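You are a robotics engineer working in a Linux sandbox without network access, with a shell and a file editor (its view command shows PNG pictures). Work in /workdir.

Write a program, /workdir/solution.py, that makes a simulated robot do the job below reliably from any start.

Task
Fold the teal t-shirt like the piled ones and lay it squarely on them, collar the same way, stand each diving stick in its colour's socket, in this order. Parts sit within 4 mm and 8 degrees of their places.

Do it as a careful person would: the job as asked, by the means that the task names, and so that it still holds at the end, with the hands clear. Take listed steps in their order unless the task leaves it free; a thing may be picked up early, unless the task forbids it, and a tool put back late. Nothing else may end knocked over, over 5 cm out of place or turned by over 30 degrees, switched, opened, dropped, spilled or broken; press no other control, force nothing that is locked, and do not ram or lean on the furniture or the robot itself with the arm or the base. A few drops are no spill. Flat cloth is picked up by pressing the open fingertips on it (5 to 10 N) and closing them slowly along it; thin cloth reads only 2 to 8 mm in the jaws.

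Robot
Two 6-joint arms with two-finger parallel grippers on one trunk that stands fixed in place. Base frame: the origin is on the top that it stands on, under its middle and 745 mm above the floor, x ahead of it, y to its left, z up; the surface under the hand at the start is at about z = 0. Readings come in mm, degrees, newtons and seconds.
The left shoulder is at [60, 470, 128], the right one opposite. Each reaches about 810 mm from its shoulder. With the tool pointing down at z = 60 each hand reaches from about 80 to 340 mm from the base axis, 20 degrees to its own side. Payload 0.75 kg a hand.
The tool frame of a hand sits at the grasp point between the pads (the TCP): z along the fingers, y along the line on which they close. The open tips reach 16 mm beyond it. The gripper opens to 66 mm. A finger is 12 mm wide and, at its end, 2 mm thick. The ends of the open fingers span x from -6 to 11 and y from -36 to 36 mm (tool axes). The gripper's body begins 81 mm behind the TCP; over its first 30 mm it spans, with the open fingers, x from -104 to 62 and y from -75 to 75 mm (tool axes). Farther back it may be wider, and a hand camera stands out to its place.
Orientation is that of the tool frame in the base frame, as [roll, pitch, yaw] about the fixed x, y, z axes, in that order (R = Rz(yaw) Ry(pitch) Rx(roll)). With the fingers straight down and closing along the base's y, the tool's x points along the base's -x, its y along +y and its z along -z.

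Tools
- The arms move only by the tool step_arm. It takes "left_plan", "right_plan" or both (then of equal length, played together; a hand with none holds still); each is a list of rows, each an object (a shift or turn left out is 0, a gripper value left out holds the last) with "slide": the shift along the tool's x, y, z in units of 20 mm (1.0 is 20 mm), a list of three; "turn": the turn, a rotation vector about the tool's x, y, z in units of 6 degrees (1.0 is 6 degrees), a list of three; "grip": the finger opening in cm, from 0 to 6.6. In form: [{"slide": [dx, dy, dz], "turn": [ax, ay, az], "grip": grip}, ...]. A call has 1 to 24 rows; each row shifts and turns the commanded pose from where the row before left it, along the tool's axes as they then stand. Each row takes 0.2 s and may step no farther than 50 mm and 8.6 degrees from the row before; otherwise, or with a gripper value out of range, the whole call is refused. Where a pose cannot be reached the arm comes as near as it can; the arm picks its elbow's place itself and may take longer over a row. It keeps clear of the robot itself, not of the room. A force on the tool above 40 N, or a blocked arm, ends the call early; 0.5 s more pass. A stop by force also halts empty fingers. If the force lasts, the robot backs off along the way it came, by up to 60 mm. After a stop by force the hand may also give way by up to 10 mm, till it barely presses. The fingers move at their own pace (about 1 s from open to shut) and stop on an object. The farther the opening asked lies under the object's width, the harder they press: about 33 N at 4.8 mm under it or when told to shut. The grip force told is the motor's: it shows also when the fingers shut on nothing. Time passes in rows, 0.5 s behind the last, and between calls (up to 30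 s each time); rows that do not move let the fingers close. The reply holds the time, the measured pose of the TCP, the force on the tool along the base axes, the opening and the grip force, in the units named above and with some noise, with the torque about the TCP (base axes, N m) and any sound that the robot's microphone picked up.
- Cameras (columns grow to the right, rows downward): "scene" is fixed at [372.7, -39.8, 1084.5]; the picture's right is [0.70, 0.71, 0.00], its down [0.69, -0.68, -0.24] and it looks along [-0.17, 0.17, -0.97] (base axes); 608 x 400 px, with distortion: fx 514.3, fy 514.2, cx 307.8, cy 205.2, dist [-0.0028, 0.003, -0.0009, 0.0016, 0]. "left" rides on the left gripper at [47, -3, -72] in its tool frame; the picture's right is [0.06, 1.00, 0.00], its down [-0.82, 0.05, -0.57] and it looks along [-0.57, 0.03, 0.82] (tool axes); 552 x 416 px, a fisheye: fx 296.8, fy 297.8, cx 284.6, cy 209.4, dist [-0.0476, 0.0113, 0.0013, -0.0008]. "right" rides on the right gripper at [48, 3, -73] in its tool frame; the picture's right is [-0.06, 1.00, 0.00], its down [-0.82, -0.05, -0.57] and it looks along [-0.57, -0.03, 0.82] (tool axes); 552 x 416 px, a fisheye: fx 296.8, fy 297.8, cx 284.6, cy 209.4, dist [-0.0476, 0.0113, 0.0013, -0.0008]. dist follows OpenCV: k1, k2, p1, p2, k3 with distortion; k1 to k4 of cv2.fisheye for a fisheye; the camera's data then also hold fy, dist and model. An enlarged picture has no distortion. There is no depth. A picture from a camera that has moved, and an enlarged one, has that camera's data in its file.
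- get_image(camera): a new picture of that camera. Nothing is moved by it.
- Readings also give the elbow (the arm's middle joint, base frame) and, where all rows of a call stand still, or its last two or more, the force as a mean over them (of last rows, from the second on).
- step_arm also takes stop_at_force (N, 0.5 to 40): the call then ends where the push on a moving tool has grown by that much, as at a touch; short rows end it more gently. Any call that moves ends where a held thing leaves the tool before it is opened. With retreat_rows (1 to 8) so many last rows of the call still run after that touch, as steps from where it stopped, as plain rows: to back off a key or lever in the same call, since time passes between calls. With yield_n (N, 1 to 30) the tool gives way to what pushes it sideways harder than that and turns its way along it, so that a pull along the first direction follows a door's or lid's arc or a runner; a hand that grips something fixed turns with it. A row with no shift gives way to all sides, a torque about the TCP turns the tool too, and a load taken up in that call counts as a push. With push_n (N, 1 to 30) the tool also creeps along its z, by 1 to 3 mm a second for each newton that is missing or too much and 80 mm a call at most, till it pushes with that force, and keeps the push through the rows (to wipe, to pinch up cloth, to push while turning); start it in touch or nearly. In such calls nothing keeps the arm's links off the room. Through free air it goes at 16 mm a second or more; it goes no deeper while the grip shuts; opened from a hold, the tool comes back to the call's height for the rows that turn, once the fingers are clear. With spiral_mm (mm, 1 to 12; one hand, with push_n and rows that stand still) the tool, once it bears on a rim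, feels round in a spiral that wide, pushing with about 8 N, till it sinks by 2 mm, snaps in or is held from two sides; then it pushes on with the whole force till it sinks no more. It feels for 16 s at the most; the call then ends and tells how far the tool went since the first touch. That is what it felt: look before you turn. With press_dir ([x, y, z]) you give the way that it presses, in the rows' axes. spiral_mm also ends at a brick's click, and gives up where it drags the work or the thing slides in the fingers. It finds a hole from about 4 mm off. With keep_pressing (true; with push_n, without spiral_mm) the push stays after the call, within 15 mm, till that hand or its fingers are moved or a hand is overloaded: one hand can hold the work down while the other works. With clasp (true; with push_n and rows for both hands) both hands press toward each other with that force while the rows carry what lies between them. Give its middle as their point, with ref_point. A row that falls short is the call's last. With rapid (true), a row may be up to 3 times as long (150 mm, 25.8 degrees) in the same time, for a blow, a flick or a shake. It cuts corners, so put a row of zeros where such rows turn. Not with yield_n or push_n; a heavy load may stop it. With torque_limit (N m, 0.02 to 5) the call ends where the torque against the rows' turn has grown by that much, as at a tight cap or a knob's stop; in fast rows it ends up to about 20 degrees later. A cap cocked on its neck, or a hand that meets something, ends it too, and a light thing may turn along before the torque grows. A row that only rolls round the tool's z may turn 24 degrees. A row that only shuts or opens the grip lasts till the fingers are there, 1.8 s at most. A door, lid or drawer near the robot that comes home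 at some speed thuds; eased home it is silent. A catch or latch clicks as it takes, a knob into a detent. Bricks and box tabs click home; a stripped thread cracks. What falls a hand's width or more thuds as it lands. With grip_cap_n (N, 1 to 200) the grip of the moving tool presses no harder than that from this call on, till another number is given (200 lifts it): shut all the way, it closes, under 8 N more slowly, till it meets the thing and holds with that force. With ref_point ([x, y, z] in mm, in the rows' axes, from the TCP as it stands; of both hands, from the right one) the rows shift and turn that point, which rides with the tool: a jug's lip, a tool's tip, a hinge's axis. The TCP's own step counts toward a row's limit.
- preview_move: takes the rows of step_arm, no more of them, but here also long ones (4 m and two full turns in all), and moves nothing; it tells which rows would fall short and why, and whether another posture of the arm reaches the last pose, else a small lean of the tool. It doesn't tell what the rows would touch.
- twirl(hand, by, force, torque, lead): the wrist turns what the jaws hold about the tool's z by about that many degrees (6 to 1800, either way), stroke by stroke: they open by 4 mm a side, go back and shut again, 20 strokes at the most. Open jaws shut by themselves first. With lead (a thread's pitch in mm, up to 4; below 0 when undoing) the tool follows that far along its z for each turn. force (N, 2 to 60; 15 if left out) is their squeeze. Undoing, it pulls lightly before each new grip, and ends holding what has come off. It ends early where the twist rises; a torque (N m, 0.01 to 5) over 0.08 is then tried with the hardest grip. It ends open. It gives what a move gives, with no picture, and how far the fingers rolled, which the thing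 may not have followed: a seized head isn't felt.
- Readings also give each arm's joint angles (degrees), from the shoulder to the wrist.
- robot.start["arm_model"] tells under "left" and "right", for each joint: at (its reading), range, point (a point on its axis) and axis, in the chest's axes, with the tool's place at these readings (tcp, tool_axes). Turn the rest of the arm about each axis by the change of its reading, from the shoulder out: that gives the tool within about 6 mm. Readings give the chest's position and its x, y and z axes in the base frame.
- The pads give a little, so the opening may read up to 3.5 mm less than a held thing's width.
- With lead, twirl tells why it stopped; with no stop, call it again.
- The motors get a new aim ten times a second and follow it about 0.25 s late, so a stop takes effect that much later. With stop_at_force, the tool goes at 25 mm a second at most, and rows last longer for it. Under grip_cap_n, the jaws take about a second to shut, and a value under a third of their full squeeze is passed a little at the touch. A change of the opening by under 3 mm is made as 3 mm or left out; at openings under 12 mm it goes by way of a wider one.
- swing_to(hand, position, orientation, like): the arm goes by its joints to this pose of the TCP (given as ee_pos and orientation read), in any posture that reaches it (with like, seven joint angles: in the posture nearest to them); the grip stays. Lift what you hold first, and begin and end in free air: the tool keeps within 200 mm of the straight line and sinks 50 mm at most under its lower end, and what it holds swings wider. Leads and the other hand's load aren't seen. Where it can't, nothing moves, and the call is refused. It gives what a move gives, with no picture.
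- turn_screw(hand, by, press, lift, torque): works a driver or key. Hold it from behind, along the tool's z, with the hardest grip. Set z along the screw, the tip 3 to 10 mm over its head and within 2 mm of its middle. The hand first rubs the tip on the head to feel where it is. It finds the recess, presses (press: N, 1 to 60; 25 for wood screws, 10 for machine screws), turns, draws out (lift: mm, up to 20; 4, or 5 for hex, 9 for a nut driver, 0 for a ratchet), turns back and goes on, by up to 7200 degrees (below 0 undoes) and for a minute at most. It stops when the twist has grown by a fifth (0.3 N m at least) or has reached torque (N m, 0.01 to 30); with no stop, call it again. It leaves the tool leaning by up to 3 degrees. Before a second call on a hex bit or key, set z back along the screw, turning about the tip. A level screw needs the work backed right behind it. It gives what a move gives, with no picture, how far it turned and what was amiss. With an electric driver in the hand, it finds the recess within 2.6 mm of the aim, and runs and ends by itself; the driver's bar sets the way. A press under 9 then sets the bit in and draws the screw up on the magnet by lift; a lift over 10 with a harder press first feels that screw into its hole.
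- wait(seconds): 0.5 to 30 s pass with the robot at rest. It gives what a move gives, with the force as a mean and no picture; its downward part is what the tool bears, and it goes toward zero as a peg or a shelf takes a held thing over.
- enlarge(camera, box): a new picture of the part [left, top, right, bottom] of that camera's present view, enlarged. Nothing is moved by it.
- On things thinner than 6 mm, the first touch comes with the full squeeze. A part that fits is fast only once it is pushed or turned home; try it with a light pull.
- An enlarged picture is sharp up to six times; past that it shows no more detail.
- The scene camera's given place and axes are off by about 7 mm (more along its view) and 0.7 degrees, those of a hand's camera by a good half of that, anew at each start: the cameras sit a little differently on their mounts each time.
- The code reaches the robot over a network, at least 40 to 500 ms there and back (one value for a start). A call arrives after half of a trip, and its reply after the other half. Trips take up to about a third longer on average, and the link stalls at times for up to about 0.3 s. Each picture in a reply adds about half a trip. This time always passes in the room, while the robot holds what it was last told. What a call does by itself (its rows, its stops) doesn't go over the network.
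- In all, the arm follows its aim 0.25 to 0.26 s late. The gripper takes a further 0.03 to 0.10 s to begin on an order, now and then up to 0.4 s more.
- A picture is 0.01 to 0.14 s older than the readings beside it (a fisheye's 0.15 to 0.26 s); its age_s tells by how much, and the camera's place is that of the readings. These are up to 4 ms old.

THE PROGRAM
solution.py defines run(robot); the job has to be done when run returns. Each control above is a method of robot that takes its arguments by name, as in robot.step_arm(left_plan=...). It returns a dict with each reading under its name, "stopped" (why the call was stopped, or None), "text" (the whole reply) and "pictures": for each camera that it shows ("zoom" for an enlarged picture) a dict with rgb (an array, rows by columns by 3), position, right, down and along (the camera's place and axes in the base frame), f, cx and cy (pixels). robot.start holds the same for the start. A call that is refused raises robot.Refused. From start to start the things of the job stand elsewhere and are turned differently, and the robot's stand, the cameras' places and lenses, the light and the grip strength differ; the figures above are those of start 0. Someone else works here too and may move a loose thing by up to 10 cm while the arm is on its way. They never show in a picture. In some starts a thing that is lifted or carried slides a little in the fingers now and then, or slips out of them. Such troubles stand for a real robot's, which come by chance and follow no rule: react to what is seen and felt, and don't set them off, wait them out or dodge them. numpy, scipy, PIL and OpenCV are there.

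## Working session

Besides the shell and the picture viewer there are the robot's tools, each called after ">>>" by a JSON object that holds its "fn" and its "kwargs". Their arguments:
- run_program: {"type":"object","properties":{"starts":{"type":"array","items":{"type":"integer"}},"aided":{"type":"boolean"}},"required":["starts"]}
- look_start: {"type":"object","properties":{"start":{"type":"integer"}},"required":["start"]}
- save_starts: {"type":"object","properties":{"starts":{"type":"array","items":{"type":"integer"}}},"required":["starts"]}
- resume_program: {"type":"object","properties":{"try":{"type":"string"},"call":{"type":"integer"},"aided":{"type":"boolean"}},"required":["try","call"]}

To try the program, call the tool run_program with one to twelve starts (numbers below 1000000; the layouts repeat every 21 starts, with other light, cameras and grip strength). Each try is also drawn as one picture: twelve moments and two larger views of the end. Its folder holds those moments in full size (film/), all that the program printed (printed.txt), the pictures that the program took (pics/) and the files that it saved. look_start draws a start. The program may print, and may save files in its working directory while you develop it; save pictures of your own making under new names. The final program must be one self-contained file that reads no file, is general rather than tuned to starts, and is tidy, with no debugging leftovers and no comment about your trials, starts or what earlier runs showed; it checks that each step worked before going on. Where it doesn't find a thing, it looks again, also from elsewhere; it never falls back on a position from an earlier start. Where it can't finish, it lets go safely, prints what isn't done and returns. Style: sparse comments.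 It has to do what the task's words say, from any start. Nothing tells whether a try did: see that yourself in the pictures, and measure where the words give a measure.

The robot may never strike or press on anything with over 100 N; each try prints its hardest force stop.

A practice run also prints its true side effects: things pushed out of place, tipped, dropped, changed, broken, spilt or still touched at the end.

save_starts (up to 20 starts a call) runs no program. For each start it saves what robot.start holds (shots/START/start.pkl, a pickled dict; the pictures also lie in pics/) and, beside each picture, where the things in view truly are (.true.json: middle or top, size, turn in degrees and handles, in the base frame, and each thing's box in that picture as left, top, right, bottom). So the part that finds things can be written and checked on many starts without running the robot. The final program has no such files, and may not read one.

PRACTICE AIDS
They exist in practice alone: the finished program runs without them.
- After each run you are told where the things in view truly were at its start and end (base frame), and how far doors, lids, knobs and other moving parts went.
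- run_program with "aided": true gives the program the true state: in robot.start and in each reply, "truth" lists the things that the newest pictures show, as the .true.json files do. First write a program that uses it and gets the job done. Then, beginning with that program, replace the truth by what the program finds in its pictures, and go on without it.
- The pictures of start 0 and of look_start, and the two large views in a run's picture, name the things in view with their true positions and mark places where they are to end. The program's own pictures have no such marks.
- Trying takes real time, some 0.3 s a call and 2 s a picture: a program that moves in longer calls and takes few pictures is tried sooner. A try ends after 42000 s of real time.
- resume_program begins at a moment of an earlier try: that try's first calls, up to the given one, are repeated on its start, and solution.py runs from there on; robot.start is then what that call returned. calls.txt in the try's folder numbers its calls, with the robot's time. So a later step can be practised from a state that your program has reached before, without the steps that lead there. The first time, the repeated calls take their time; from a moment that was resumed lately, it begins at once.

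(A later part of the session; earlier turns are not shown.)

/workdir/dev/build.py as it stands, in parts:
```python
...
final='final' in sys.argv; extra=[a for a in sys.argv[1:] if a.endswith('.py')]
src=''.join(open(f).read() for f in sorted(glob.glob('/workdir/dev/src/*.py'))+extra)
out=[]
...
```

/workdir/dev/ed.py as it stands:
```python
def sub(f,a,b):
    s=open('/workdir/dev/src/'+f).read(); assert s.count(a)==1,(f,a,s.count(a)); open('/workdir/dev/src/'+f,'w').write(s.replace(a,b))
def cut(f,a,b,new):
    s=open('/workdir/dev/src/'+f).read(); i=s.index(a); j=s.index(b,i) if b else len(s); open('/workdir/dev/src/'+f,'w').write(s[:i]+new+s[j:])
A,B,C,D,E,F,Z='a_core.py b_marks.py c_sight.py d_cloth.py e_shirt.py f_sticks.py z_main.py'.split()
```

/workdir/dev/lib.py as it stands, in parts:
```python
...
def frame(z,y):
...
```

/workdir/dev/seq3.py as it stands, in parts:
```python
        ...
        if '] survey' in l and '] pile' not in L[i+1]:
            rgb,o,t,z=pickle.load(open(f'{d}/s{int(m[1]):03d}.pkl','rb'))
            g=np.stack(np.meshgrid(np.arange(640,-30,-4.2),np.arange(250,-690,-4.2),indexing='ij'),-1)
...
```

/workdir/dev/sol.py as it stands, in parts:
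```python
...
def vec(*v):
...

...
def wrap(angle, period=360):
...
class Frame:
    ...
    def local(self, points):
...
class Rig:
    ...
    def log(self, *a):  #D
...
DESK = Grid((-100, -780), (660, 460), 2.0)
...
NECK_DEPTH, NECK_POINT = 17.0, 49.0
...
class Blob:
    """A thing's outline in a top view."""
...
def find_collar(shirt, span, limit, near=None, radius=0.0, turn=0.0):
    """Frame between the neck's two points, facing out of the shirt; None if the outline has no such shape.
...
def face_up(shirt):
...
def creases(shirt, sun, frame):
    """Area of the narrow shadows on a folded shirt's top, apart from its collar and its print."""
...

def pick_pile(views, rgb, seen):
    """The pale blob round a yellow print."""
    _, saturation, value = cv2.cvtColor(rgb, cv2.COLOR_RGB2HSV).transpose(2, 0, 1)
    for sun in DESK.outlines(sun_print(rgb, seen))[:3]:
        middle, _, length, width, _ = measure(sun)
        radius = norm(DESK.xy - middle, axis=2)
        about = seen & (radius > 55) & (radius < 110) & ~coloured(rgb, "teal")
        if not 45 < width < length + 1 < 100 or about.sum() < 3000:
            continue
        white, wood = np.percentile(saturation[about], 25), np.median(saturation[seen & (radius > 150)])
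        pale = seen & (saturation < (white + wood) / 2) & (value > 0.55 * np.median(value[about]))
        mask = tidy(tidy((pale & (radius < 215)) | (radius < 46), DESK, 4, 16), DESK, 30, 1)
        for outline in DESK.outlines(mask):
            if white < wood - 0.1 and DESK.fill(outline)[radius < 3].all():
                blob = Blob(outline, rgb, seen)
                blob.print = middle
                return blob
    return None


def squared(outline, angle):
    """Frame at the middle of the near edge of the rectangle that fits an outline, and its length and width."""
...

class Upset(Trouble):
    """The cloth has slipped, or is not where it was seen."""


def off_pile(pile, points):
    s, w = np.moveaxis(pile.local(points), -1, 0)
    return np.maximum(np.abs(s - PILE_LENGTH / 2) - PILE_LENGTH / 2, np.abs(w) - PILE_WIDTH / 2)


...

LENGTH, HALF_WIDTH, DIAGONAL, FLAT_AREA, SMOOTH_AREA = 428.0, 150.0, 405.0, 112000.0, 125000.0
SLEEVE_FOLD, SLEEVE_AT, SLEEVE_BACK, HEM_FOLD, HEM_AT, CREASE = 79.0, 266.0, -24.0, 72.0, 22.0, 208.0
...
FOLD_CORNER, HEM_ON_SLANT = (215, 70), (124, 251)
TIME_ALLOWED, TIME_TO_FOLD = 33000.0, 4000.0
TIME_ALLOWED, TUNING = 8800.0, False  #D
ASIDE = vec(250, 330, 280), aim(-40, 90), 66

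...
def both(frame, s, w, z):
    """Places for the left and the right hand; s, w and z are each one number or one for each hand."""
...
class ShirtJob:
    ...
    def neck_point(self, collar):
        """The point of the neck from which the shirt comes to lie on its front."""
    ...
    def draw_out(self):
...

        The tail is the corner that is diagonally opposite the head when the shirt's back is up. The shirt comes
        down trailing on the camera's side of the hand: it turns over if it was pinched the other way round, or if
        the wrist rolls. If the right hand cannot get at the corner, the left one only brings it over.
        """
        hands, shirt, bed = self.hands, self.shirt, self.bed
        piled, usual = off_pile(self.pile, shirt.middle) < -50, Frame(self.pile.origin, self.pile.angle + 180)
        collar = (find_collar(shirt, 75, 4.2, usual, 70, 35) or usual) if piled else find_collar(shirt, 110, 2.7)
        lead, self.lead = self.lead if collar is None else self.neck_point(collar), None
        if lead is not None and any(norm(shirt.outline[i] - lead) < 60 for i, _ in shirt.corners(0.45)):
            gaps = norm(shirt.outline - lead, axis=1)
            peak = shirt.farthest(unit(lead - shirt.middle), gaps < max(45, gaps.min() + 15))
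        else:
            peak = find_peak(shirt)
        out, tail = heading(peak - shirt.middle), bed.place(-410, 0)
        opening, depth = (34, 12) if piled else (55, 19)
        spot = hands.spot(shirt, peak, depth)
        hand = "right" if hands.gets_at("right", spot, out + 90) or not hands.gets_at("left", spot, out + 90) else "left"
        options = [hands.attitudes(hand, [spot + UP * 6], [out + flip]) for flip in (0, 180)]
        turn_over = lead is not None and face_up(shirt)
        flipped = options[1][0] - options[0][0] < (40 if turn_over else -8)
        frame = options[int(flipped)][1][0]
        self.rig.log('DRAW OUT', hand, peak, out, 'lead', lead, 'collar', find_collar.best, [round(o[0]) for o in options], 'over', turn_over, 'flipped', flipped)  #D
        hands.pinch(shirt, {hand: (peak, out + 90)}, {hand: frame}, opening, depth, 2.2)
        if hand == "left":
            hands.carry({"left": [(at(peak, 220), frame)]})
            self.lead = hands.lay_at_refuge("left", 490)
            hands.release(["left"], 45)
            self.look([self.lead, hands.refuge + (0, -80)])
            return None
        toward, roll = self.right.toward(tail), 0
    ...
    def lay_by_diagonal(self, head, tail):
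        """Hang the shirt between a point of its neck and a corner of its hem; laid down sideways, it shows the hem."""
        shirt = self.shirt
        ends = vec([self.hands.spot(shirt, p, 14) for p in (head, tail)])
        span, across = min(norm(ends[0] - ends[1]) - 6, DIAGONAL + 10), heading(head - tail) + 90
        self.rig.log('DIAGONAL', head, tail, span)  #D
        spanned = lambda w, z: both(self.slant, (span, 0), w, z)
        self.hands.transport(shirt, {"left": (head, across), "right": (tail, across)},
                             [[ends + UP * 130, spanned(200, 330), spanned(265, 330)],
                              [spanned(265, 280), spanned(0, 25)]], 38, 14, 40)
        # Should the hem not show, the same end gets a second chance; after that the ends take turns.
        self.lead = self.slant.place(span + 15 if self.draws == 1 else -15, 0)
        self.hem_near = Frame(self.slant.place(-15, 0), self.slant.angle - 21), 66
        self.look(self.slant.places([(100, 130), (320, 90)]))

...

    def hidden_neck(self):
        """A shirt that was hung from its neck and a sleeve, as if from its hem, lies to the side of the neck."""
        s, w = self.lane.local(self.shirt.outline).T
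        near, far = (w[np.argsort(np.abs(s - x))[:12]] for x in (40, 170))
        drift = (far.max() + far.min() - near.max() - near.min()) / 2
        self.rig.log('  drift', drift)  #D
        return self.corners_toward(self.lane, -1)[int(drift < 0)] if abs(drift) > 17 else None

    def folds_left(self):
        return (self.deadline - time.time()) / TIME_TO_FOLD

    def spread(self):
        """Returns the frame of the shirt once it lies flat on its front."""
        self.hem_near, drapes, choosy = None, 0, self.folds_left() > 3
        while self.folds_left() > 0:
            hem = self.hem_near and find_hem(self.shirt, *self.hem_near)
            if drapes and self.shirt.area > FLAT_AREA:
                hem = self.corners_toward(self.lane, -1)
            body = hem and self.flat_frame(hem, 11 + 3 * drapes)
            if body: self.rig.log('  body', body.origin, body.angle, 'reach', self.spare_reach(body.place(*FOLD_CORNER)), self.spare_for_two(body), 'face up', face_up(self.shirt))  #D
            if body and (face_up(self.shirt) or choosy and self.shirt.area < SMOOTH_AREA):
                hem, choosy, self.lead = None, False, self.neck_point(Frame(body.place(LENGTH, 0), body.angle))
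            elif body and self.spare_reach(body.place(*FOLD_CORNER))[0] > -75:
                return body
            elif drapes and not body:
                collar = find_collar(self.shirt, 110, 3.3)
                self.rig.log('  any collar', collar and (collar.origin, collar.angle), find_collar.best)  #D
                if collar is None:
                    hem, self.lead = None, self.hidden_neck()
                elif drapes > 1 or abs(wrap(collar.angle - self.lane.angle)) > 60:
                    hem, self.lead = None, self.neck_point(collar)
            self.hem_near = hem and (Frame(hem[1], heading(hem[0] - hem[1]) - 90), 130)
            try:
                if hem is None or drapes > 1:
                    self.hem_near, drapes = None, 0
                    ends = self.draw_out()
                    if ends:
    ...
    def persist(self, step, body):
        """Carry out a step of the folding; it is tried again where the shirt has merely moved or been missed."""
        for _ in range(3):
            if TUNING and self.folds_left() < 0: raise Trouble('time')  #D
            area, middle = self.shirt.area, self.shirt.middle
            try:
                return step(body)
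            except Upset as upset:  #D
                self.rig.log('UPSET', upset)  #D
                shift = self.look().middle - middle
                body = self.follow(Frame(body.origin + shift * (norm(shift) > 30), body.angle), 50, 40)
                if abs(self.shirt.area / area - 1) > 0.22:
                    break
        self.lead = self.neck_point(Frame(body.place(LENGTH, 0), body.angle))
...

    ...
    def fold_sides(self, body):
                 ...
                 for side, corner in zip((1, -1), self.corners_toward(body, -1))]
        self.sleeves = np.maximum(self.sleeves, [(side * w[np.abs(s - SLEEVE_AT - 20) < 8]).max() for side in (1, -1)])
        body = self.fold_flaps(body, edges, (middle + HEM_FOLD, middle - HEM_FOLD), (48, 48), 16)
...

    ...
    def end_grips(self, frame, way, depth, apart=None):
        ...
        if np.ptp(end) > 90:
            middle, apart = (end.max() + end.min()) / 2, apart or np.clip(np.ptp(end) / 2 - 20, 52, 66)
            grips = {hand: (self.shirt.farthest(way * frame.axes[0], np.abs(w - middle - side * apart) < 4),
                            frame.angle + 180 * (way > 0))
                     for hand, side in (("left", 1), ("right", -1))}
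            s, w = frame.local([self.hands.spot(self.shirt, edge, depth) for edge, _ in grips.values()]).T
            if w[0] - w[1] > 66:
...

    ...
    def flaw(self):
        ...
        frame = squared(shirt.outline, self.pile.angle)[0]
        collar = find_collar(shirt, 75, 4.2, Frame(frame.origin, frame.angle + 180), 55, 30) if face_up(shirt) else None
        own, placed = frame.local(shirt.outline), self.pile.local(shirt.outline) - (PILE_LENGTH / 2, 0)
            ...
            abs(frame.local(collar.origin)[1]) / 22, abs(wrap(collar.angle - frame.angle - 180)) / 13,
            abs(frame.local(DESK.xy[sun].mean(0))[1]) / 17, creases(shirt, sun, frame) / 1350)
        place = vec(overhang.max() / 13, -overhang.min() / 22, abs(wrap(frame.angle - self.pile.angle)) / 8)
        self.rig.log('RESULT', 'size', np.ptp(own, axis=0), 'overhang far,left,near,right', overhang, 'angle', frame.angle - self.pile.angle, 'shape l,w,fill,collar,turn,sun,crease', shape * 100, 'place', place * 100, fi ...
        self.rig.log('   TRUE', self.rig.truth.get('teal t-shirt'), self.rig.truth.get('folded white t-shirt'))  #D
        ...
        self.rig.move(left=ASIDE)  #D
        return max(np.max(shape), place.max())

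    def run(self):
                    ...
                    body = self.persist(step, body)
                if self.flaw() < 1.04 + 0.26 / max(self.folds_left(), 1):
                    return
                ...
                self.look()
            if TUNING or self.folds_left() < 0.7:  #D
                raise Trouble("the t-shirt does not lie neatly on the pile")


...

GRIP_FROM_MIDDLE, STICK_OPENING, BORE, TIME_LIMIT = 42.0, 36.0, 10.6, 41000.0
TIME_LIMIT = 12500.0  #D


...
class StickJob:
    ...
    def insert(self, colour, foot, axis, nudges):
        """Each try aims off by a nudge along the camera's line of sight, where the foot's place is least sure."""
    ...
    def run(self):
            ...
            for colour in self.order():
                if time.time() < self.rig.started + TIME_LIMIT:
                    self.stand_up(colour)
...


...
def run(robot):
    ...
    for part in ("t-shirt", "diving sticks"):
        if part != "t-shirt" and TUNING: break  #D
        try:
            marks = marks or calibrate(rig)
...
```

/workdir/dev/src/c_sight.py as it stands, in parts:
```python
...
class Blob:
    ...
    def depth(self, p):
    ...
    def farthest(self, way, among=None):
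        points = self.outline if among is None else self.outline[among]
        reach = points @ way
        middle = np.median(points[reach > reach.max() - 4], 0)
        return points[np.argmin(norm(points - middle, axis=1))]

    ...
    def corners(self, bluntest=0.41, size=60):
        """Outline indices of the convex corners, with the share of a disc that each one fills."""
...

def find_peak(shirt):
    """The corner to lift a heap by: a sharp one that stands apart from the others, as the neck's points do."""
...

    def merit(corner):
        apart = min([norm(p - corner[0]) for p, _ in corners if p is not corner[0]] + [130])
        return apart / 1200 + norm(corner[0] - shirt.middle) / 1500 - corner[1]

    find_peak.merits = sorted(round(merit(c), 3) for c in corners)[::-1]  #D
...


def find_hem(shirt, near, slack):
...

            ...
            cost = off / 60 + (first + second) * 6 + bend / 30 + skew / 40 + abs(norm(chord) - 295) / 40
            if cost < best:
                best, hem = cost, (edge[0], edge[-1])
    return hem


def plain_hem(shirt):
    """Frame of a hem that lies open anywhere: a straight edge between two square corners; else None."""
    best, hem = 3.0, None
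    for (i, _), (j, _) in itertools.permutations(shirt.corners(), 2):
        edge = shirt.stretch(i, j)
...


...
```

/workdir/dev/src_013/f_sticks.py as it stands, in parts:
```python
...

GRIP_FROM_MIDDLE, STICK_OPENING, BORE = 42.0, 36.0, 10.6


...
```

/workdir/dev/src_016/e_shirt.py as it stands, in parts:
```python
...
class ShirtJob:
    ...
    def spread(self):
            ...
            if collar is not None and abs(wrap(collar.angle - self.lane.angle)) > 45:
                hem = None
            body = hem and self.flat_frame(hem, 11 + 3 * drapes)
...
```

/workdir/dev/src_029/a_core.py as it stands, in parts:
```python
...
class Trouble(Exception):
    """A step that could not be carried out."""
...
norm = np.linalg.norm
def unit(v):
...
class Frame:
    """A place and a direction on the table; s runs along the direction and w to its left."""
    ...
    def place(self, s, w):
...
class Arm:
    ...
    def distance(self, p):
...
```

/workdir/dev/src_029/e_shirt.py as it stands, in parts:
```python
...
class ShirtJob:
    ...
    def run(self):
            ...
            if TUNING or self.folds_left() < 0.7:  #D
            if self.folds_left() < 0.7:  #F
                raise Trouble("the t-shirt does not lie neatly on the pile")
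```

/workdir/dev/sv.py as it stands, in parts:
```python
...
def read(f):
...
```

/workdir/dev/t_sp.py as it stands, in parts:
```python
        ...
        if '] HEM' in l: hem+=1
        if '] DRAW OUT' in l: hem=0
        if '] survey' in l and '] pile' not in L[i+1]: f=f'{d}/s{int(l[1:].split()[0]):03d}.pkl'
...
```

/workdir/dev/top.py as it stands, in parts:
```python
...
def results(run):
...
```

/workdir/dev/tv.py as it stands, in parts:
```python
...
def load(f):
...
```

View /tmp/a.png

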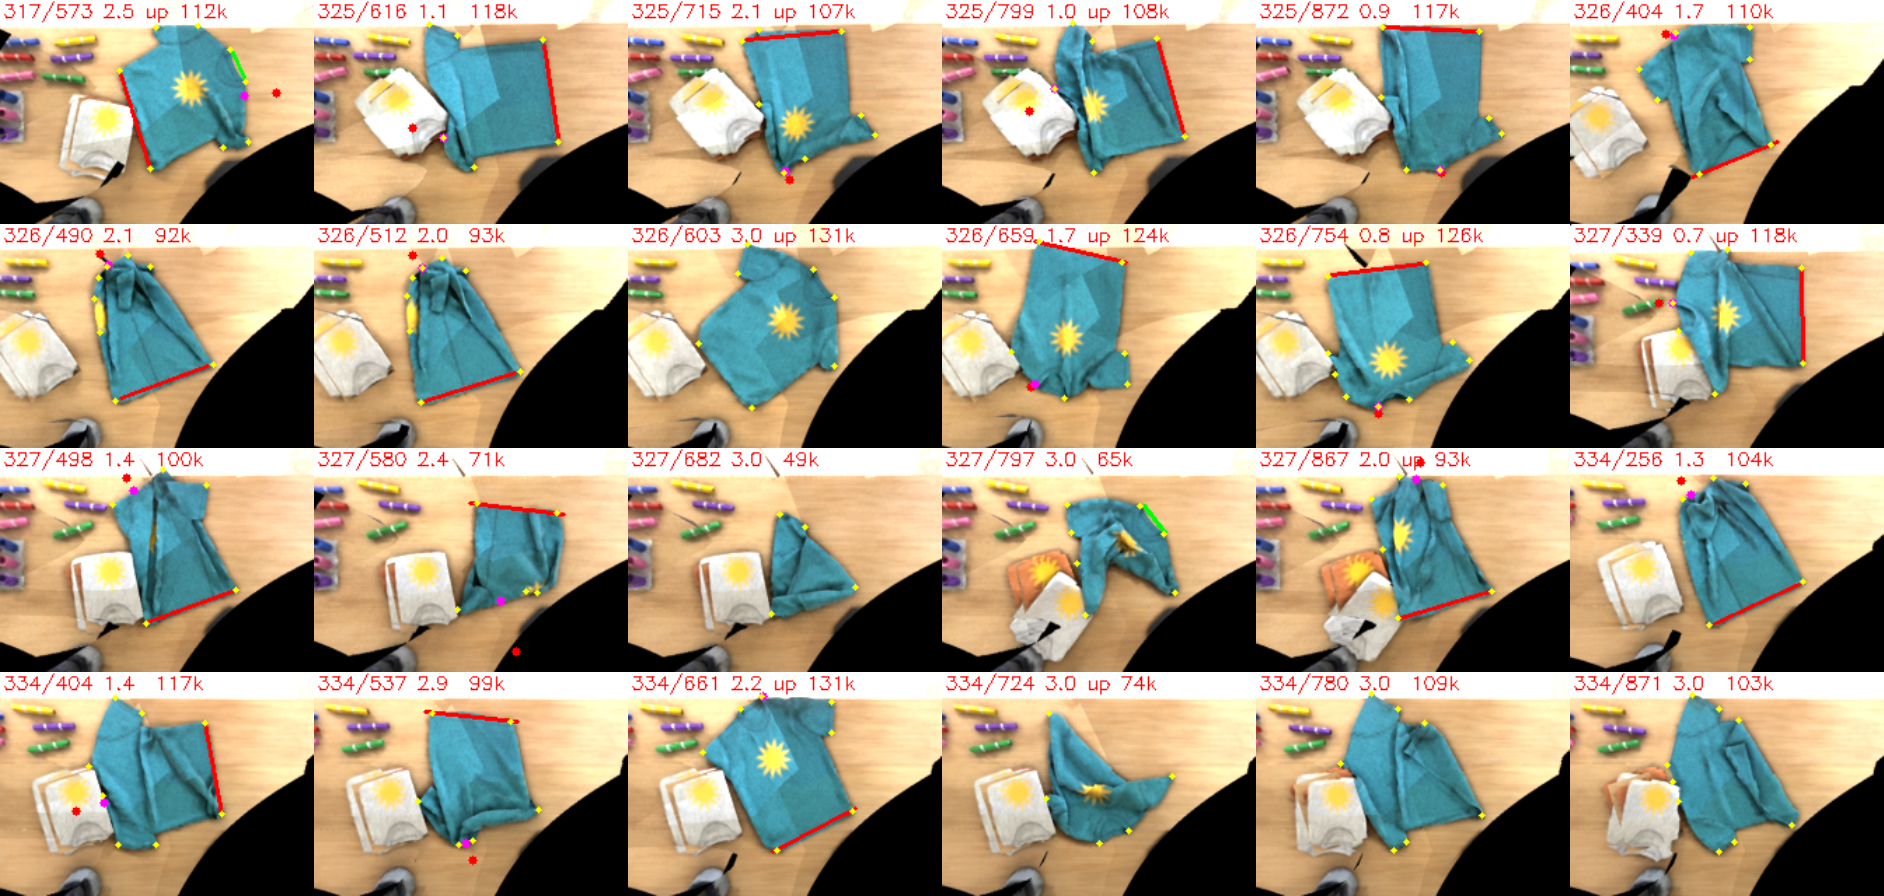

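```bash
cd /workdir/dev; cat > /tmp/e3.py <<'EOF'
import sys; sys.path.insert(0,'/workdir/dev')
from ed import *
sub(C,'''def plain_hem(shirt):
    """Frame of a hem that lies open anywhere: a straight edge between two square corners; else None."""
    best, hem = 3.0, None
''','''def collar_by_hem(shirt):
    """Where the collar should be, going by an open hem: a straight edge between two square corners; else None."""
    best, collar = 3.0 * (shirt.area > 75000), None
''')
sub(C,'''        if cost < best:
            best, hem = cost, frame
    plain_hem.best = best  #D
    return hem
''','''        if cost < best and shirt.depth(frame.place(285, 0)) > 0:
            best, collar = cost, Frame(frame.place(LENGTH, 0), frame.angle)
    collar_by_hem.best = best  #D
    return collar
''')
sub(C,'''def find_peak(shirt):''','''def find_peak(shirt, arm):''')
sub(C,'''        return apart / 1200 + norm(corner[0] - shirt.middle) / 1500 - corner[1]
''','''        return apart / 1200 + norm(corner[0] - shirt.middle) / 1500 - corner[1] - (arm.distance(corner[0]) < 135)
''')
sub(C,'''        points = self.outline if among is None else self.outline[among]
''','''        points = self.outline if among is None else self.outline[among]
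        if not len(points):
            raise Upset("the shirt is not where it should be")
''')
cut(E,'    def hidden_neck(self):','    def folds_left(self):','')
sub(E,'''        lead, self.lead = self.lead if collar is None else self.neck_point(collar), None
        if lead is not None and any(norm(shirt.outline[i] - lead) < 60 for i, _ in shirt.corners(0.45)):
            gaps = norm(shirt.outline - lead, axis=1)
            peak = shirt.farthest(unit(lead - shirt.middle), gaps < max(45, gaps.min() + 15))
        else:
            peak = find_peak(shirt)
''','''        collar = collar or collar_by_hem(shirt)
        lead, self.lead = self.lead if collar is None else self.neck_point(collar), None
        if lead is not None and self.right.distance(lead) > 135 and (
                collar or any(norm(shirt.outline[i] - lead) < 60 for i, _ in shirt.corners(0.45))):
            gaps = norm(shirt.outline - lead, axis=1)
            peak = shirt.farthest(unit(lead - shirt.middle), gaps < max(45, gaps.min() + 15))
        else:
            peak = find_peak(shirt, self.right)
''')
sub(E,'''        spanned = lambda w, z: both(self.slant, (span, 0), w, z)
''','''        start = max(DIAGONAL - 20 - span, 0)
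        spanned = lambda w, z: both(self.slant, (start + span, start), w, z)
''')
sub(E,'''        self.lead = self.slant.place(span + 15 if self.draws == 1 else -15, 0)
        self.hem_near = Frame(self.slant.place(-15, 0), self.slant.angle - 21), 66
''','''        self.lead = self.slant.place(start + (span + 15 if self.draws == 1 else -15), 0)
        self.hem_near = Frame(self.slant.place(start - 15, 0), self.slant.angle - 21), 66
''')
sub(E,"hem, self.lead = None, self.hidden_neck()","hem = None")
sub(E,"self.folds_left() > 3","self.folds_left() > 1.25")
sub(E,'''            if TUNING and self.folds_left() < 0: raise Trouble('time')  #D
''','''            if self.folds_left() < -0.1:
                raise Trouble("there was no time left to fold the t-shirt")
''')
sub(E,"(side * w[np.abs(s - SLEEVE_AT - 20) < 8]).max() for","(side * w[np.abs(s - SLEEVE_AT - 20) < 8]).max(initial=0) for")
sub(E,'''            grips = {hand: (self.shirt.farthest(way * frame.axes[0], np.abs(w - middle - side * apart) < 4),
                            frame.angle + 180 * (way > 0))
                     for hand, side in (("left", 1), ("right", -1))}
''','''            cramped = np.clip(150 - self.right.distance(frame.place(s.min() + depth, middle - apart)), 0, 28) * (way < 0)
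            grips = {hand: (self.shirt.farthest(way * frame.axes[0], np.abs(w - middle - off) < 4), frame.angle + 180 * (way > 0))
                     for hand, off in (("left", apart), ("right", cramped - apart))}
''')
EOF
python /tmp/e3.py; grep -n "LENGTH\b" src/a_core.py src/b_marks.py src/c_sight.py | grep -v PILE_ | head; sed -n 1,22p src/c_sight.py; grep -n "class Trouble" -B2 -A4 src/a_core.py; sed -n 1,22p src/a_core.py; cat build.py; cd ..; for d in runs/029_start*; do echo $d $(grep -E "\] (FOLD|ATTEMPT)" $d/log.txt | awk '{print $4=="ATTEMPT" ? "|" : $5"@"int($7)}'); done; grep -E "^\[(69[4-9]|70[0-9]) " runs/029_start327/log.txt | cut -c1-150; head -5 runs/029_start320/calls.txt; ls runs/029_start320 | grep -v pkl; ls runs/029_start320/pics | wc -l;  ls runs/029_start320/pics | tail -3
```

```text
src/b_marks.py:6:STICK_LENGTH, STICK_AXIS, SOCKET_TOP, SOCKET_MIDDLE = 120.0, 8.0, 36.0, 22.0
src/b_marks.py:31:                miss = abs(length / (STICK_LENGTH + 2) - 1)
src/c_sight.py:150:            best, collar = cost, Frame(frame.place(LENGTH, 0), frame.angle)


# ---------------------------------------------------------------- seeing the shirts

DESK = Grid((-100, -780), (660, 460), 2.0)
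PILE_LENGTH, PILE_WIDTH, PILE_TOP = 229.0, 189.0, 42.0
NECKLINE = (0, 20, 35, 49, 60, 150), (0, 2, 8, 17, 8, -36)
NECK_DEPTH, NECK_POINT = 17.0, 49.0


def mosaic(views, grid, z):
    """Top view pieced together from the steepest sight of each spot, and where there is one."""
    rgb, best = np.zeros((*grid.shape, 3), np.float32), np.full(grid.shape, 0.55)
    for view in views:
        part, seen = view.top(grid, z)
        eye = view.pose()[0]
        steep = seen * (eye[2] - z) / np.hypot(norm(grid.xy - eye[:2], axis=2), eye[2] - z)
        better = steep > best
        rgb[better], best[better] = part[better], steep[better]
    return rgb, best > 0.55


17-
18-
19:class Trouble(Exception):
20-    """A step that could not be carried out."""
21-
22-
23-# ---------------------------------------------------------------- geometry
"""Fold the teal t-shirt onto the pile, then stand the diving sticks in their sockets.

Lengths are in mm, angles in degrees, places in the robot's base frame.
"""
import itertools
import time
from collections import namedtuple
from contextlib import suppress

import cv2
import numpy as np
from scipy.ndimage import map_coordinates
from scipy.optimize import least_squares
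from scipy.spatial.distance import cdist
from scipy.spatial.transform import Rotation
import os, pickle  #D


class Trouble(Exception):
    """A step that could not be carried out."""


"""build.py [final] : joins src/*.py into solution.py; lines tagged #D are for development, #F for the final file"""
import sys,glob,re
final='final' in sys.argv; extra=[a for a in sys.argv[1:] if a.endswith('.py')]
src=''.join(open(f).read() for f in sorted(glob.glob('/workdir/dev/src/*.py'))+extra)
out=[]
for l in src.split('\n'):
    if l.endswith('#D'):
        if not final: out.append(l)
    elif l.endswith('#F'):
        if final: out.append(l[:-2].rstrip())
    else: out.append(l)
txt='\n'.join(out)
if final: txt=re.sub(r'\n{3,}(?=[ ]+\S)','\n\n',re.sub(r'\n{4,}','\n\n\n',txt))
open('/workdir/solution.py','w').write(txt)
if not final: open('/workdir/dev/sol.py','w').write(txt)
runs/029_start316 | 1@24 -1@16 1@273 -1@257 | 1@26 -1@38 1@274 -1@272
runs/029_start317 | 1@30 -1@41 1@272 -1@274 | 1@35 -1@48 1@273 -1@266 | 1@27 -1@20 1@275 -1@276
runs/029_start318 | 1@52 -1@42 1@278 -1@272 | 1@48 -1@45 1@275 -1@268
runs/029_start320 | 1@22 -1@22 1@274 -1@270
runs/029_start322 | 1@16 -1@23 1@274 -1@273
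runs/029_start323 | 1@20 -1@17 1@275 -1@268
runs/029_start325 | 1@27 -1@16 1@246 -1@272 | 1@33 -1@45 1@273 -1@279 |
runs/029_start326 | 1@18 -1@38 1@276 -1@270 | 1@33 -1@28 1@274 -1@273 | 1@15 -1@17 1@274 -1@271
runs/029_start327 | 1@17 -1@23 1@279 -1@278 |
runs/029_start329 | 1@34 -1@14 1@293 -1@276
runs/029_start333 | 1@24 -1@22 1@277 -1@269
runs/029_start334 | 1@36 -1@28 1@275 -1@256 |
[694 t=1371.4 r=7219] survey right 2 area 35200 cut 0
[694 t=1371.4 r=7219] DIAGONAL [422.4, -100.0] [418.0, -390.0] 256.7
[694 t=1371.4 r=7220]   plan left cost 27.4 far 683 twist,lean,fwd [15, -34, -9] [26, -26, -28]
[694 t=1371.4 r=7220]   plan right cost 6.8 far 369 twist,lean,fwd [0, 0, 0] [0, 0, 0]
[696 t=1376.2 r=7224]   hover right [-1.0, 67.2, -73.8] edge off 2.0 shift [0.0, 0.0]
[698 t=1381.5 r=7229]   hover left [18.5, 49.6, 153.6] edge off -10.0 shift [-2.0, -12.0]
[699 t=1383.2 r=7234]    want left [416.0, -124.0, 7.2] at [418.7, -121.8, 11.1]
[700 t=1385.9 r=7266] shut l:[417, -129, 8] F[-8, 12, 7] w3.5 g25.1 
[700 t=1385.9 r=7266]    want right [416.0, -374.7, 2.0] at [418.4, -372.9, 3.3]
[701 t=1388.5 r=7299] shut r:[420, -373, 3] F[9, 2, 12] w4.1 g25.3 
[702 t=1393.2 r=7355] carried l:[131, -87, 313] F[4, -23, 10] w3.5 g25.6 r:[20, -314, 332] F[2, -4, -8] w3.8 g24.8 
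[703 t=1397.0 r=7417] carried l:[360, -191, 33] F[-11, 23, 1] w3.5 g24.9 r:[255, -424, 29] F[-1, 1, 3] w3.8 g25.3 
[704 t=1398.0 r=7432]    goal [368.5, -192.4, 25.0] [260.0, -425.0, 25.0] off [-3.5, -3.6, 0.5] [-2.4, -0.3, -2.0]
1 3.4 s step_arm
2 5.0 s step_arm
3 5.2 s get_image
4 7.2 s step_arm
5 7.4 s get_image
calls.txt
film
film.png
log.txt
pics
printed.txt
solution.py
164
353_left.png
362_left.json
362_left.png
```

```bash
cd /workdir/dev; cat > /tmp/e4.py <<'EOF'
import sys; sys.path.insert(0,'/workdir/dev')
from ed import *
cut(D,'class Upset(Trouble):','def off_pile(','')
sub(A,'''    """A step that could not be carried out."""
''','''    """A step that could not be carried out."""


class Upset(Trouble):
    """The cloth has slipped, or is not where it was seen."""
''')
sub(A,'''import os, pickle  #D
''','''import os, pickle  #D

# Real seconds that the shirt may take with all its attempts, and that one attempt takes at worst.
TIME_ALLOWED, TIME_TO_FOLD = 8000.0, 4000.0
''')
sub(E,'''TIME_ALLOWED, TIME_TO_FOLD = 33000.0, 4000.0
TIME_ALLOWED, TUNING = 8800.0, False  #D
''','')
sub(E,"LENGTH, HALF_WIDTH, DIAGONAL, FLAT_AREA, SMOOTH_AREA = 428.0, 150.0, 405.0, 112000.0, 125000.0","HALF_WIDTH, DIAGONAL, FLAT_AREA, SMOOTH_AREA = 150.0, 405.0, 112000.0, 125000.0")
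sub(C,"NECK_DEPTH, NECK_POINT = 17.0, 49.0","LENGTH, NECK_DEPTH, NECK_POINT = 428.0, 17.0, 49.0")
sub(F,'''GRIP_FROM_MIDDLE, STICK_OPENING, BORE, TIME_LIMIT = 42.0, 36.0, 10.6, 41000.0
TIME_LIMIT = 12500.0  #D
''','''GRIP_FROM_MIDDLE, STICK_OPENING, BORE = 42.0, 36.0, 10.6
''')
sub(F,"self.rig.started + TIME_LIMIT:","self.rig.started + 1.2 * TIME_ALLOWED:")
sub(Z,'''        if part != "t-shirt" and TUNING: break  #D
''','')
sub(E,'''            if TUNING or self.folds_left() < 0.7:  #D
            if self.folds_left() < 0.7:  #F
''','''            if self.folds_left() < 0.7:
''')
sub(E,"if self.flaw() < 1.04 + 0.26 / max(self.folds_left(), 1):","if self.flaw() < (1.05 if self.folds_left() > 1 else 1.15):")
sub(E,"collar = find_collar(shirt, 75, 4.2, Frame(frame.origin","collar = find_collar(shirt, 75, 5.0, Frame(frame.origin")
sub(E,"""creases(shirt, sun, frame) / 1350)
        place = vec(overhang.max() / 13, -overhang.min() / 22, abs(wrap(frame.angle - self.pile.angle)) / 8)
""","""creases(shirt, sun, frame) / 1350, sticking_out(own) / 15)
        place = vec(overhang.max() / 18, -overhang.min() / 22, abs(wrap(frame.angle - self.pile.angle)) / 7.6)
        flaw = max(np.max(shape), place.max())
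        print("The t-shirt measures {:.0f} x {:.0f} mm, its edges lie {:+.0f} to {:+.0f} mm from the pile's, and its worst "
              "flaw is {:.0%} of the limit.".format(*np.ptp(own, axis=0), overhang.min(), overhang.max(), flaw))
""")
sub(E,"        return max(np.max(shape), place.max())\n","        return flaw\n")
sub(C,'''def pick_pile(views''','''def sticking_out(outline):
    """How far anything stands out from the sides or the fold of a folded shirt, whose outline is in its own frame."""
    s, w = outline.T
    along = (s > 20) & (s < s.max() - 20)
    edges = [(w, along & (w > 0)), (-w, along & (w < 0)), (s, (s > s.mean()) & (np.abs(w) < 60))]
    return max(out.max() - np.median(out[edge]) for out, edge in edges)


def pick_pile(views''')
sub(E,"self.rig.log('DRAW OUT', hand, peak, out, 'lead', lead, 'collar', find_collar.best,","self.rig.log('DRAW OUT', hand, peak, out, 'lead', lead, 'collar', find_collar.best, getattr(collar_by_hem, 'best', 0),")
EOF
python /tmp/e4.py; python build.py; cat > t_ph.py <<'EOF'
import sys,re,pickle,glob; sys.path.insert(0,'/workdir/dev')
from sol import *
ims=[]; n=0
def px(p): return (int((250-p[1])/4.2),int((640-p[0])/4.2))
for d in sorted(glob.glob('/workdir/runs/029_start*')+glob.glob('/workdir/runs/023_start*')+glob.glob('/workdir/runs/024_start*')):
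    L=open(d+'/log.txt').read().splitlines(); k=d.split('start')[-1]; drape=False
    for i,l in enumerate(L):
        m=re.match(r'\[(\d+) ',l)
        if '] survey' in l and '] pile' not in ''.join(L[i+1:i+2]): f=f'{d}/s{int(m[1]):03d}.pkl'
        if '] HEM' in l: drape=True
        if '] DRAW OUT' in l:
            was,drape=drape,False
            if was and '029' in d: continue
            rgb,o,t,z=pickle.load(open(f,'rb')); b=Blob(o,rgb.astype(np.float32),np.ones(DESK.shape,bool)); n+=1
            h=collar_by_hem(b); up=face_up(b)
            if not h or find_collar(b,110,2.7): continue
            g=np.stack(np.meshgrid(np.arange(640,-30,-4.2),np.arange(250,-690,-4.2),indexing='ij'),-1); q=((g-DESK.low)/2).astype(np.float32)
            cur=np.clip(cv2.remap(cv2.GaussianBlur(rgb,(3,3),0),q[...,::-1].copy(),None,cv2.INTER_LINEAR)*1.5,0,255).astype(np.uint8)[...,::-1].copy()
            cv2.putText(cur,f'{k}/{m[1]} {collar_by_hem.best:.1f} {"up" if up else ""} {b.area/1000:.0f}k',(2,12),0,.45,(0,0,255),1)
            cv2.line(cur,px(h.place(-428,-140)),px(h.place(-428,140)),(0,0,255),2); lead=h.place(0,-NECK_POINT if up else NECK_POINT)
            gaps=norm(b.outline-lead,axis=1); peak=b.farthest(unit(lead-b.middle),gaps<max(45,gaps.min()+15)); cv2.circle(cur,px(peak),3,(255,0,255),-1)
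            if t: cv2.circle(cur,px(t['neck']),3,(0,255,0),-1)
            ims.append(cur)
print(n,len(ims)); ims=ims[:48]; ims+=[ims[0]*0]*(-len(ims)%8)
cv2.imwrite('/tmp/a.png',np.vstack([np.hstack(ims[i:i+8]) for i in range(0,len(ims),8)]))
EOF
python t_ph.py; cat > t_j2.py <<'EOF'
import sys; sys.path.insert(0,'/workdir/dev')
from top import *
print([(k,int(sticking_out(squared(b.outline,pile.angle)[0].local(b.outline)))) for run in ('028','029') for k,pile,b,t in results(run)])
EOF
python t_j2.py
```

```text
147 19
[('294a', 5), ('296a', 14), ('298a', 8), ('300a', 6), ('303a', 5), ('304a', 16), ('306a', 17), ('307a', 13), ('309a', 9), ('310a', 21), ('311a', 15), ('314a', 16), ('316a', 6), ('316b', 10), ('317a', 9), ('318a', 5), ('318b', 16), ('320a', 14), ('322a', 6), ('323a', 11), ('325a', 5), ('325b', 13), ('326a', 10), ('326b', 11), ('326c', 12), ('327a', 21), ('329a', 6), ('333a', 3), ('334a', 12)]
```

View /tmp/a.png

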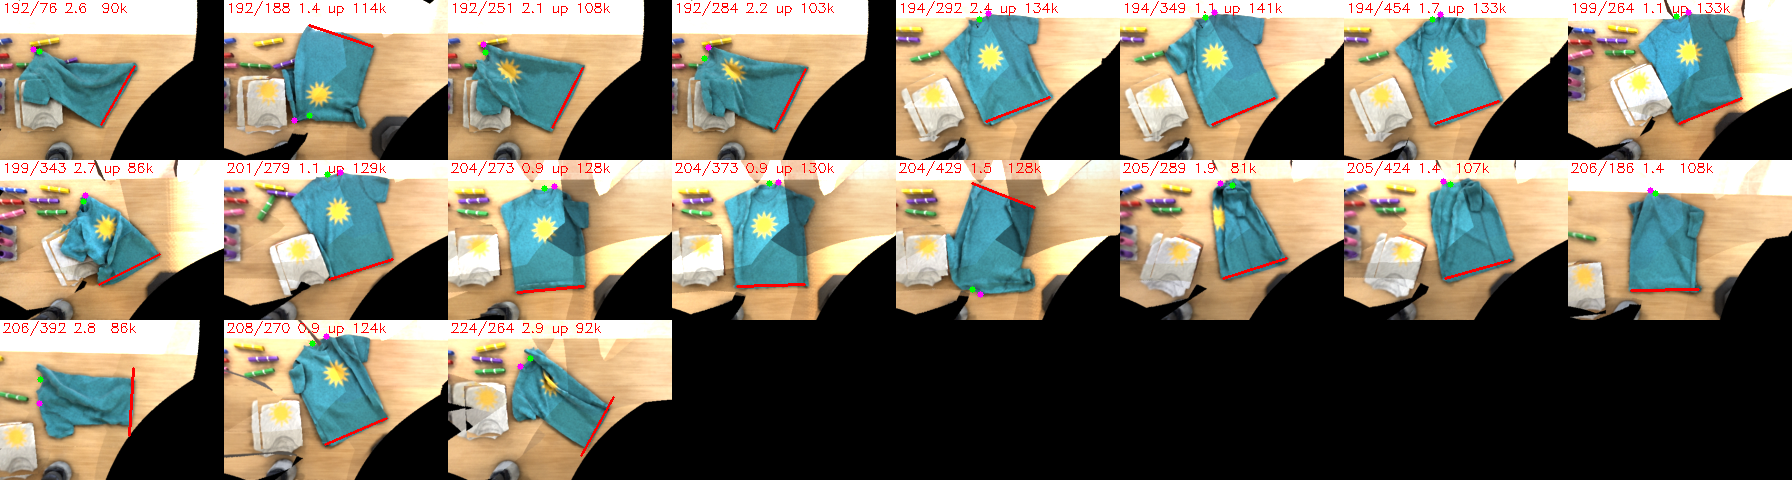

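```bash
cd /workdir/dev; python - <<'EOF'
import sys; sys.path.insert(0,'/workdir/dev')
from ed import *
sub(E,"sticking_out(own) / 15","sticking_out(own) / 16")
sub(C,"best, collar = 3.0 * (shirt.area > 75000), None","best, collar = 5.0 * (shirt.area > 60000), None")
EOF
python build.py; cat > t_ph2.py <<'EOF'
import sys,re,pickle,glob; sys.path.insert(0,'/workdir/dev')
from sol import *
R=[]
for d in sorted(glob.glob('/workdir/runs/02[234]_start*')):
    L=open(d+'/log.txt').read().splitlines()
    for i,l in enumerate(L):
        m=re.match(r'\[(\d+) ',l)
        if '] survey' in l and '] pile' not in ''.join(L[i+1:i+2]): f=f'{d}/s{int(m[1]):03d}.pkl'
        if '] DRAW OUT' in l or '] HEM' in l:
            rgb,o,t,z=pickle.load(open(f,'rb')); b=Blob(o,rgb.astype(np.float32),np.ones(DESK.shape,bool))
            h=collar_by_hem(b); up=face_up(b)
            if not h or not t: continue
            lead=h.place(0,-NECK_POINT if up else NECK_POINT); gaps=norm(b.outline-lead,axis=1); peak=b.farthest(unit(lead-b.middle),gaps<max(45,gaps.min()+15))
            R.append((round(collar_by_hem.best,1),int(b.area/1000),int(norm(peak-t['neck'][:2])),'D' if 'DRAW' in l else 'H'))
R.sort()
for lo,hi in ((0,2),(2,3),(3,3.5),(3.5,4),(4,5)):
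    r=[x for x in R if lo<=x[0]<hi]; print(lo,hi,len(r),'good',sum(x[2]<90 for x in r),[(x[1],x[2]) for x in r if x[3]=='D'] if lo>=2 else '')
EOF
python t_ph2.py
```

```text
0 2 24 good 23 
2 3 35 good 32 [(108, 33), (103, 46), (92, 61), (133, 45), (89, 25), (85, 27), (85, 100), (92, 55), (116, 58)]
3 3.5 13 good 4 [(87, 401), (67, 414)]
3.5 4 9 good 4 [(65, 69), (69, 337), (64, 40), (90, 57), (65, 49)]
4 5 21 good 8 [(79, 46), (86, 174), (71, 335), (73, 386), (75, 45), (65, 46), (94, 407), (65, 52), (74, 42), (72, 127), (77, 414), (94, 239)]
```

```bash
cd /workdir/dev; cat src/a_core.py | grep -v "#D$" | sed -n 28,420p | grep -n "#\|\"\"\"" | cut -c1-150 | head -50
```

```text
2:# ---------------------------------------------------------------- geometry
52:    """Rotation vector from frame a to frame b, in the axes of a."""
57:    """Tool frame pointing to an azimuth and below level; at roll 0 the camera is underneath."""
79:    """A place and a direction on the table; s runs along the direction and w to its left."""
95:# ---------------------------------------------------------------- arms
98:    """Least distance of the points from the gripper's body and fingers."""
119:    """Kinematics of one arm. `error` holds its joint offsets and its camera's mounting error."""
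141:        """Joint angles of stacked poses with the wrist bent either way, and which of these are in range."""
163:        """A pose that rides on the tool at joint angles q, once these are changed by offsets."""
174:        """Joint angles of stacked poses, and which of them leave some room at every joint."""
182:        """How far the hand and the forearm keep from the mast, and the hand from the arm's own foot."""
203:        """The pose itself or, out of reach, one that leans and shifts as little as it must; and its joints."""
213:        """Poses from start to end: straight where the joints and the mast allow it, else in a bow or by the joints."""
234:# ---------------------------------------------------------------- pictures
237:COLOURS = {  # hue range, least saturation
246:    """A top view's raster: rows run along x, columns along y."""
272:    """A hand camera's picture, with the fingers masked out."""
302:        """The colours seen at a raster of places, and which of them are in sight."""
311:        """White-balance on the table's wood, or with the given gain where little of it shows."""
333:    """Middle, long direction, length, width and area of an outline's convex hull."""
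343:# ---------------------------------------------------------------- robot
346:    """Moves the hands and takes pictures. Poses are true ones, corrected by the arms' calibration."""
377:        """Play rows; tells whether they ran to their end."""
382:        """Take the hands, in step, through their waypoints (place, frame[, opening]); tells whether they got there."""
```

```bash
cd /workdir/dev; python - <<'EOF'
import sys; sys.path.insert(0,'/workdir/dev')
from ed import *
sub(C,"best, collar = 5.0 * (shirt.area > 60000), None","best, collar = 3.0 * (shirt.area > 75000), None")
EOF
python build.py final; cp ../solution.py sol.py; (timeout 300 python fake3.py 1 2>&1 | tail -4) & (timeout 300 python fake3.py 2 sticks 2>&1 | tail -6 | cut -c1-200); wait; python - <<'EOF'
import ast,re,collections
src=open('/workdir/solution.py').read(); t=ast.parse(src)
words=collections.Counter(re.findall(r'[A-Za-z_]\w*',src))
print('once:',[n for n in {x.name for x in ast.walk(t) if isinstance(x,(ast.FunctionDef,ast.ClassDef))}|{x.id for x in ast.walk(t) if isinstance(x,ast.Name) and isinstance(x.ctx,ast.Store)}|{a.asname or a.name for x in ast.walk(t) if isinstance(x,(ast.Import,ast.ImportFrom)) for a in x.names}|{x.attr for x in ast.walk(t) if isinstance(x,ast.Attribute) and isinstance(x.ctx,ast.Store)} if words[n]==1])
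for f in ast.walk(t):
    if isinstance(f,ast.FunctionDef):
        st={x.id for x in ast.walk(f) if isinstance(x,ast.Name) and isinstance(x.ctx,ast.Store)}|{a.arg for a in f.args.args}; ld={x.id for x in ast.walk(f) if isinstance(x,ast.Name) and isinstance(x.ctx,ast.Load)}
        if st-ld-{'_','self'}: print('unused',f.name,st-ld-{'_','self'})
import builtins
defined={x.name for x in ast.walk(t) if isinstance(x,(ast.FunctionDef,ast.ClassDef,ast.ExceptHandler))}|{x.id for x in ast.walk(t) if isinstance(x,ast.Name) and isinstance(x.ctx,ast.Store)}|{a.asname or a.name for x in ast.walk(t) if isinstance(x,(ast.Import,ast.ImportFrom)) for a in x.names}|{x.arg for x in ast.walk(t) if isinstance(x,ast.arg)}|set(dir(builtins))
print('undefined',{x.id for x in ast.walk(t) if isinstance(x,ast.Name)}-defined)
print(len(src.splitlines()),max(map(len,src.splitlines())),[w for w in ('log','truth','pickle','open','TUNING','calls','best') if words[w]], re.findall(r'\w+\.best|\.margins|\.calls|\.t0|\.log\(|\.peek',src))
EOF
grep -n "^ *# " ../solution.py | cut -c1-140
```

```text
  File "/workdir/dev/sol.py", line 1865, in run
    shirt = ShirtJob(rig, marks)
  File "/workdir/dev/sol.py", line 1116, in __init__
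    self.edge = table_edge(self.shirt.views)
                           ^^^^^^^^^^
AttributeError: 'ShirtJob' object has no attribute 'shirt'
The t-shirt measures 228 x 188 mm, its edges lie -7 to +14 mm from the pile's, and its worst flaw is 75% of the limit.
1 end 358.4 True
once: ['force']
unused calibrate {'counts'}
unused pick_shirt {'views'}
unused pick_pile {'views'}
undefined set()
1871 131 ['log', 'open', 'best'] ['.log(']
17:# Real seconds that the shirt may take with all its attempts, and that one attempt takes at worst.
29:# ---------------------------------------------------------------- geometry
122:# ---------------------------------------------------------------- arms
261:# ---------------------------------------------------------------- pictures
370:# ---------------------------------------------------------------- robot
485:# ---------------------------------------------------------------- sticks, sockets, calibration
609:# ---------------------------------------------------------------- seeing the shirts
866:# ---------------------------------------------------------------- handling cloth
874:# How a fold is handled: the fingers lean by scoop at the pinch, so that one of them gets under a thick edge;
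875:# they lean back by trail at the end, and once open they go on by comb to flatten what they held.
1086:# ---------------------------------------------------------------- folding the shirt
1255:        # Should the hem not show, the same end gets a second chance; after that the ends take turns.
1393:        # Where only the upper layer came along, the side still stands out.
1530:# ---------------------------------------------------------------- standing the sticks
1848:# ---------------------------------------------------------------- the job
```

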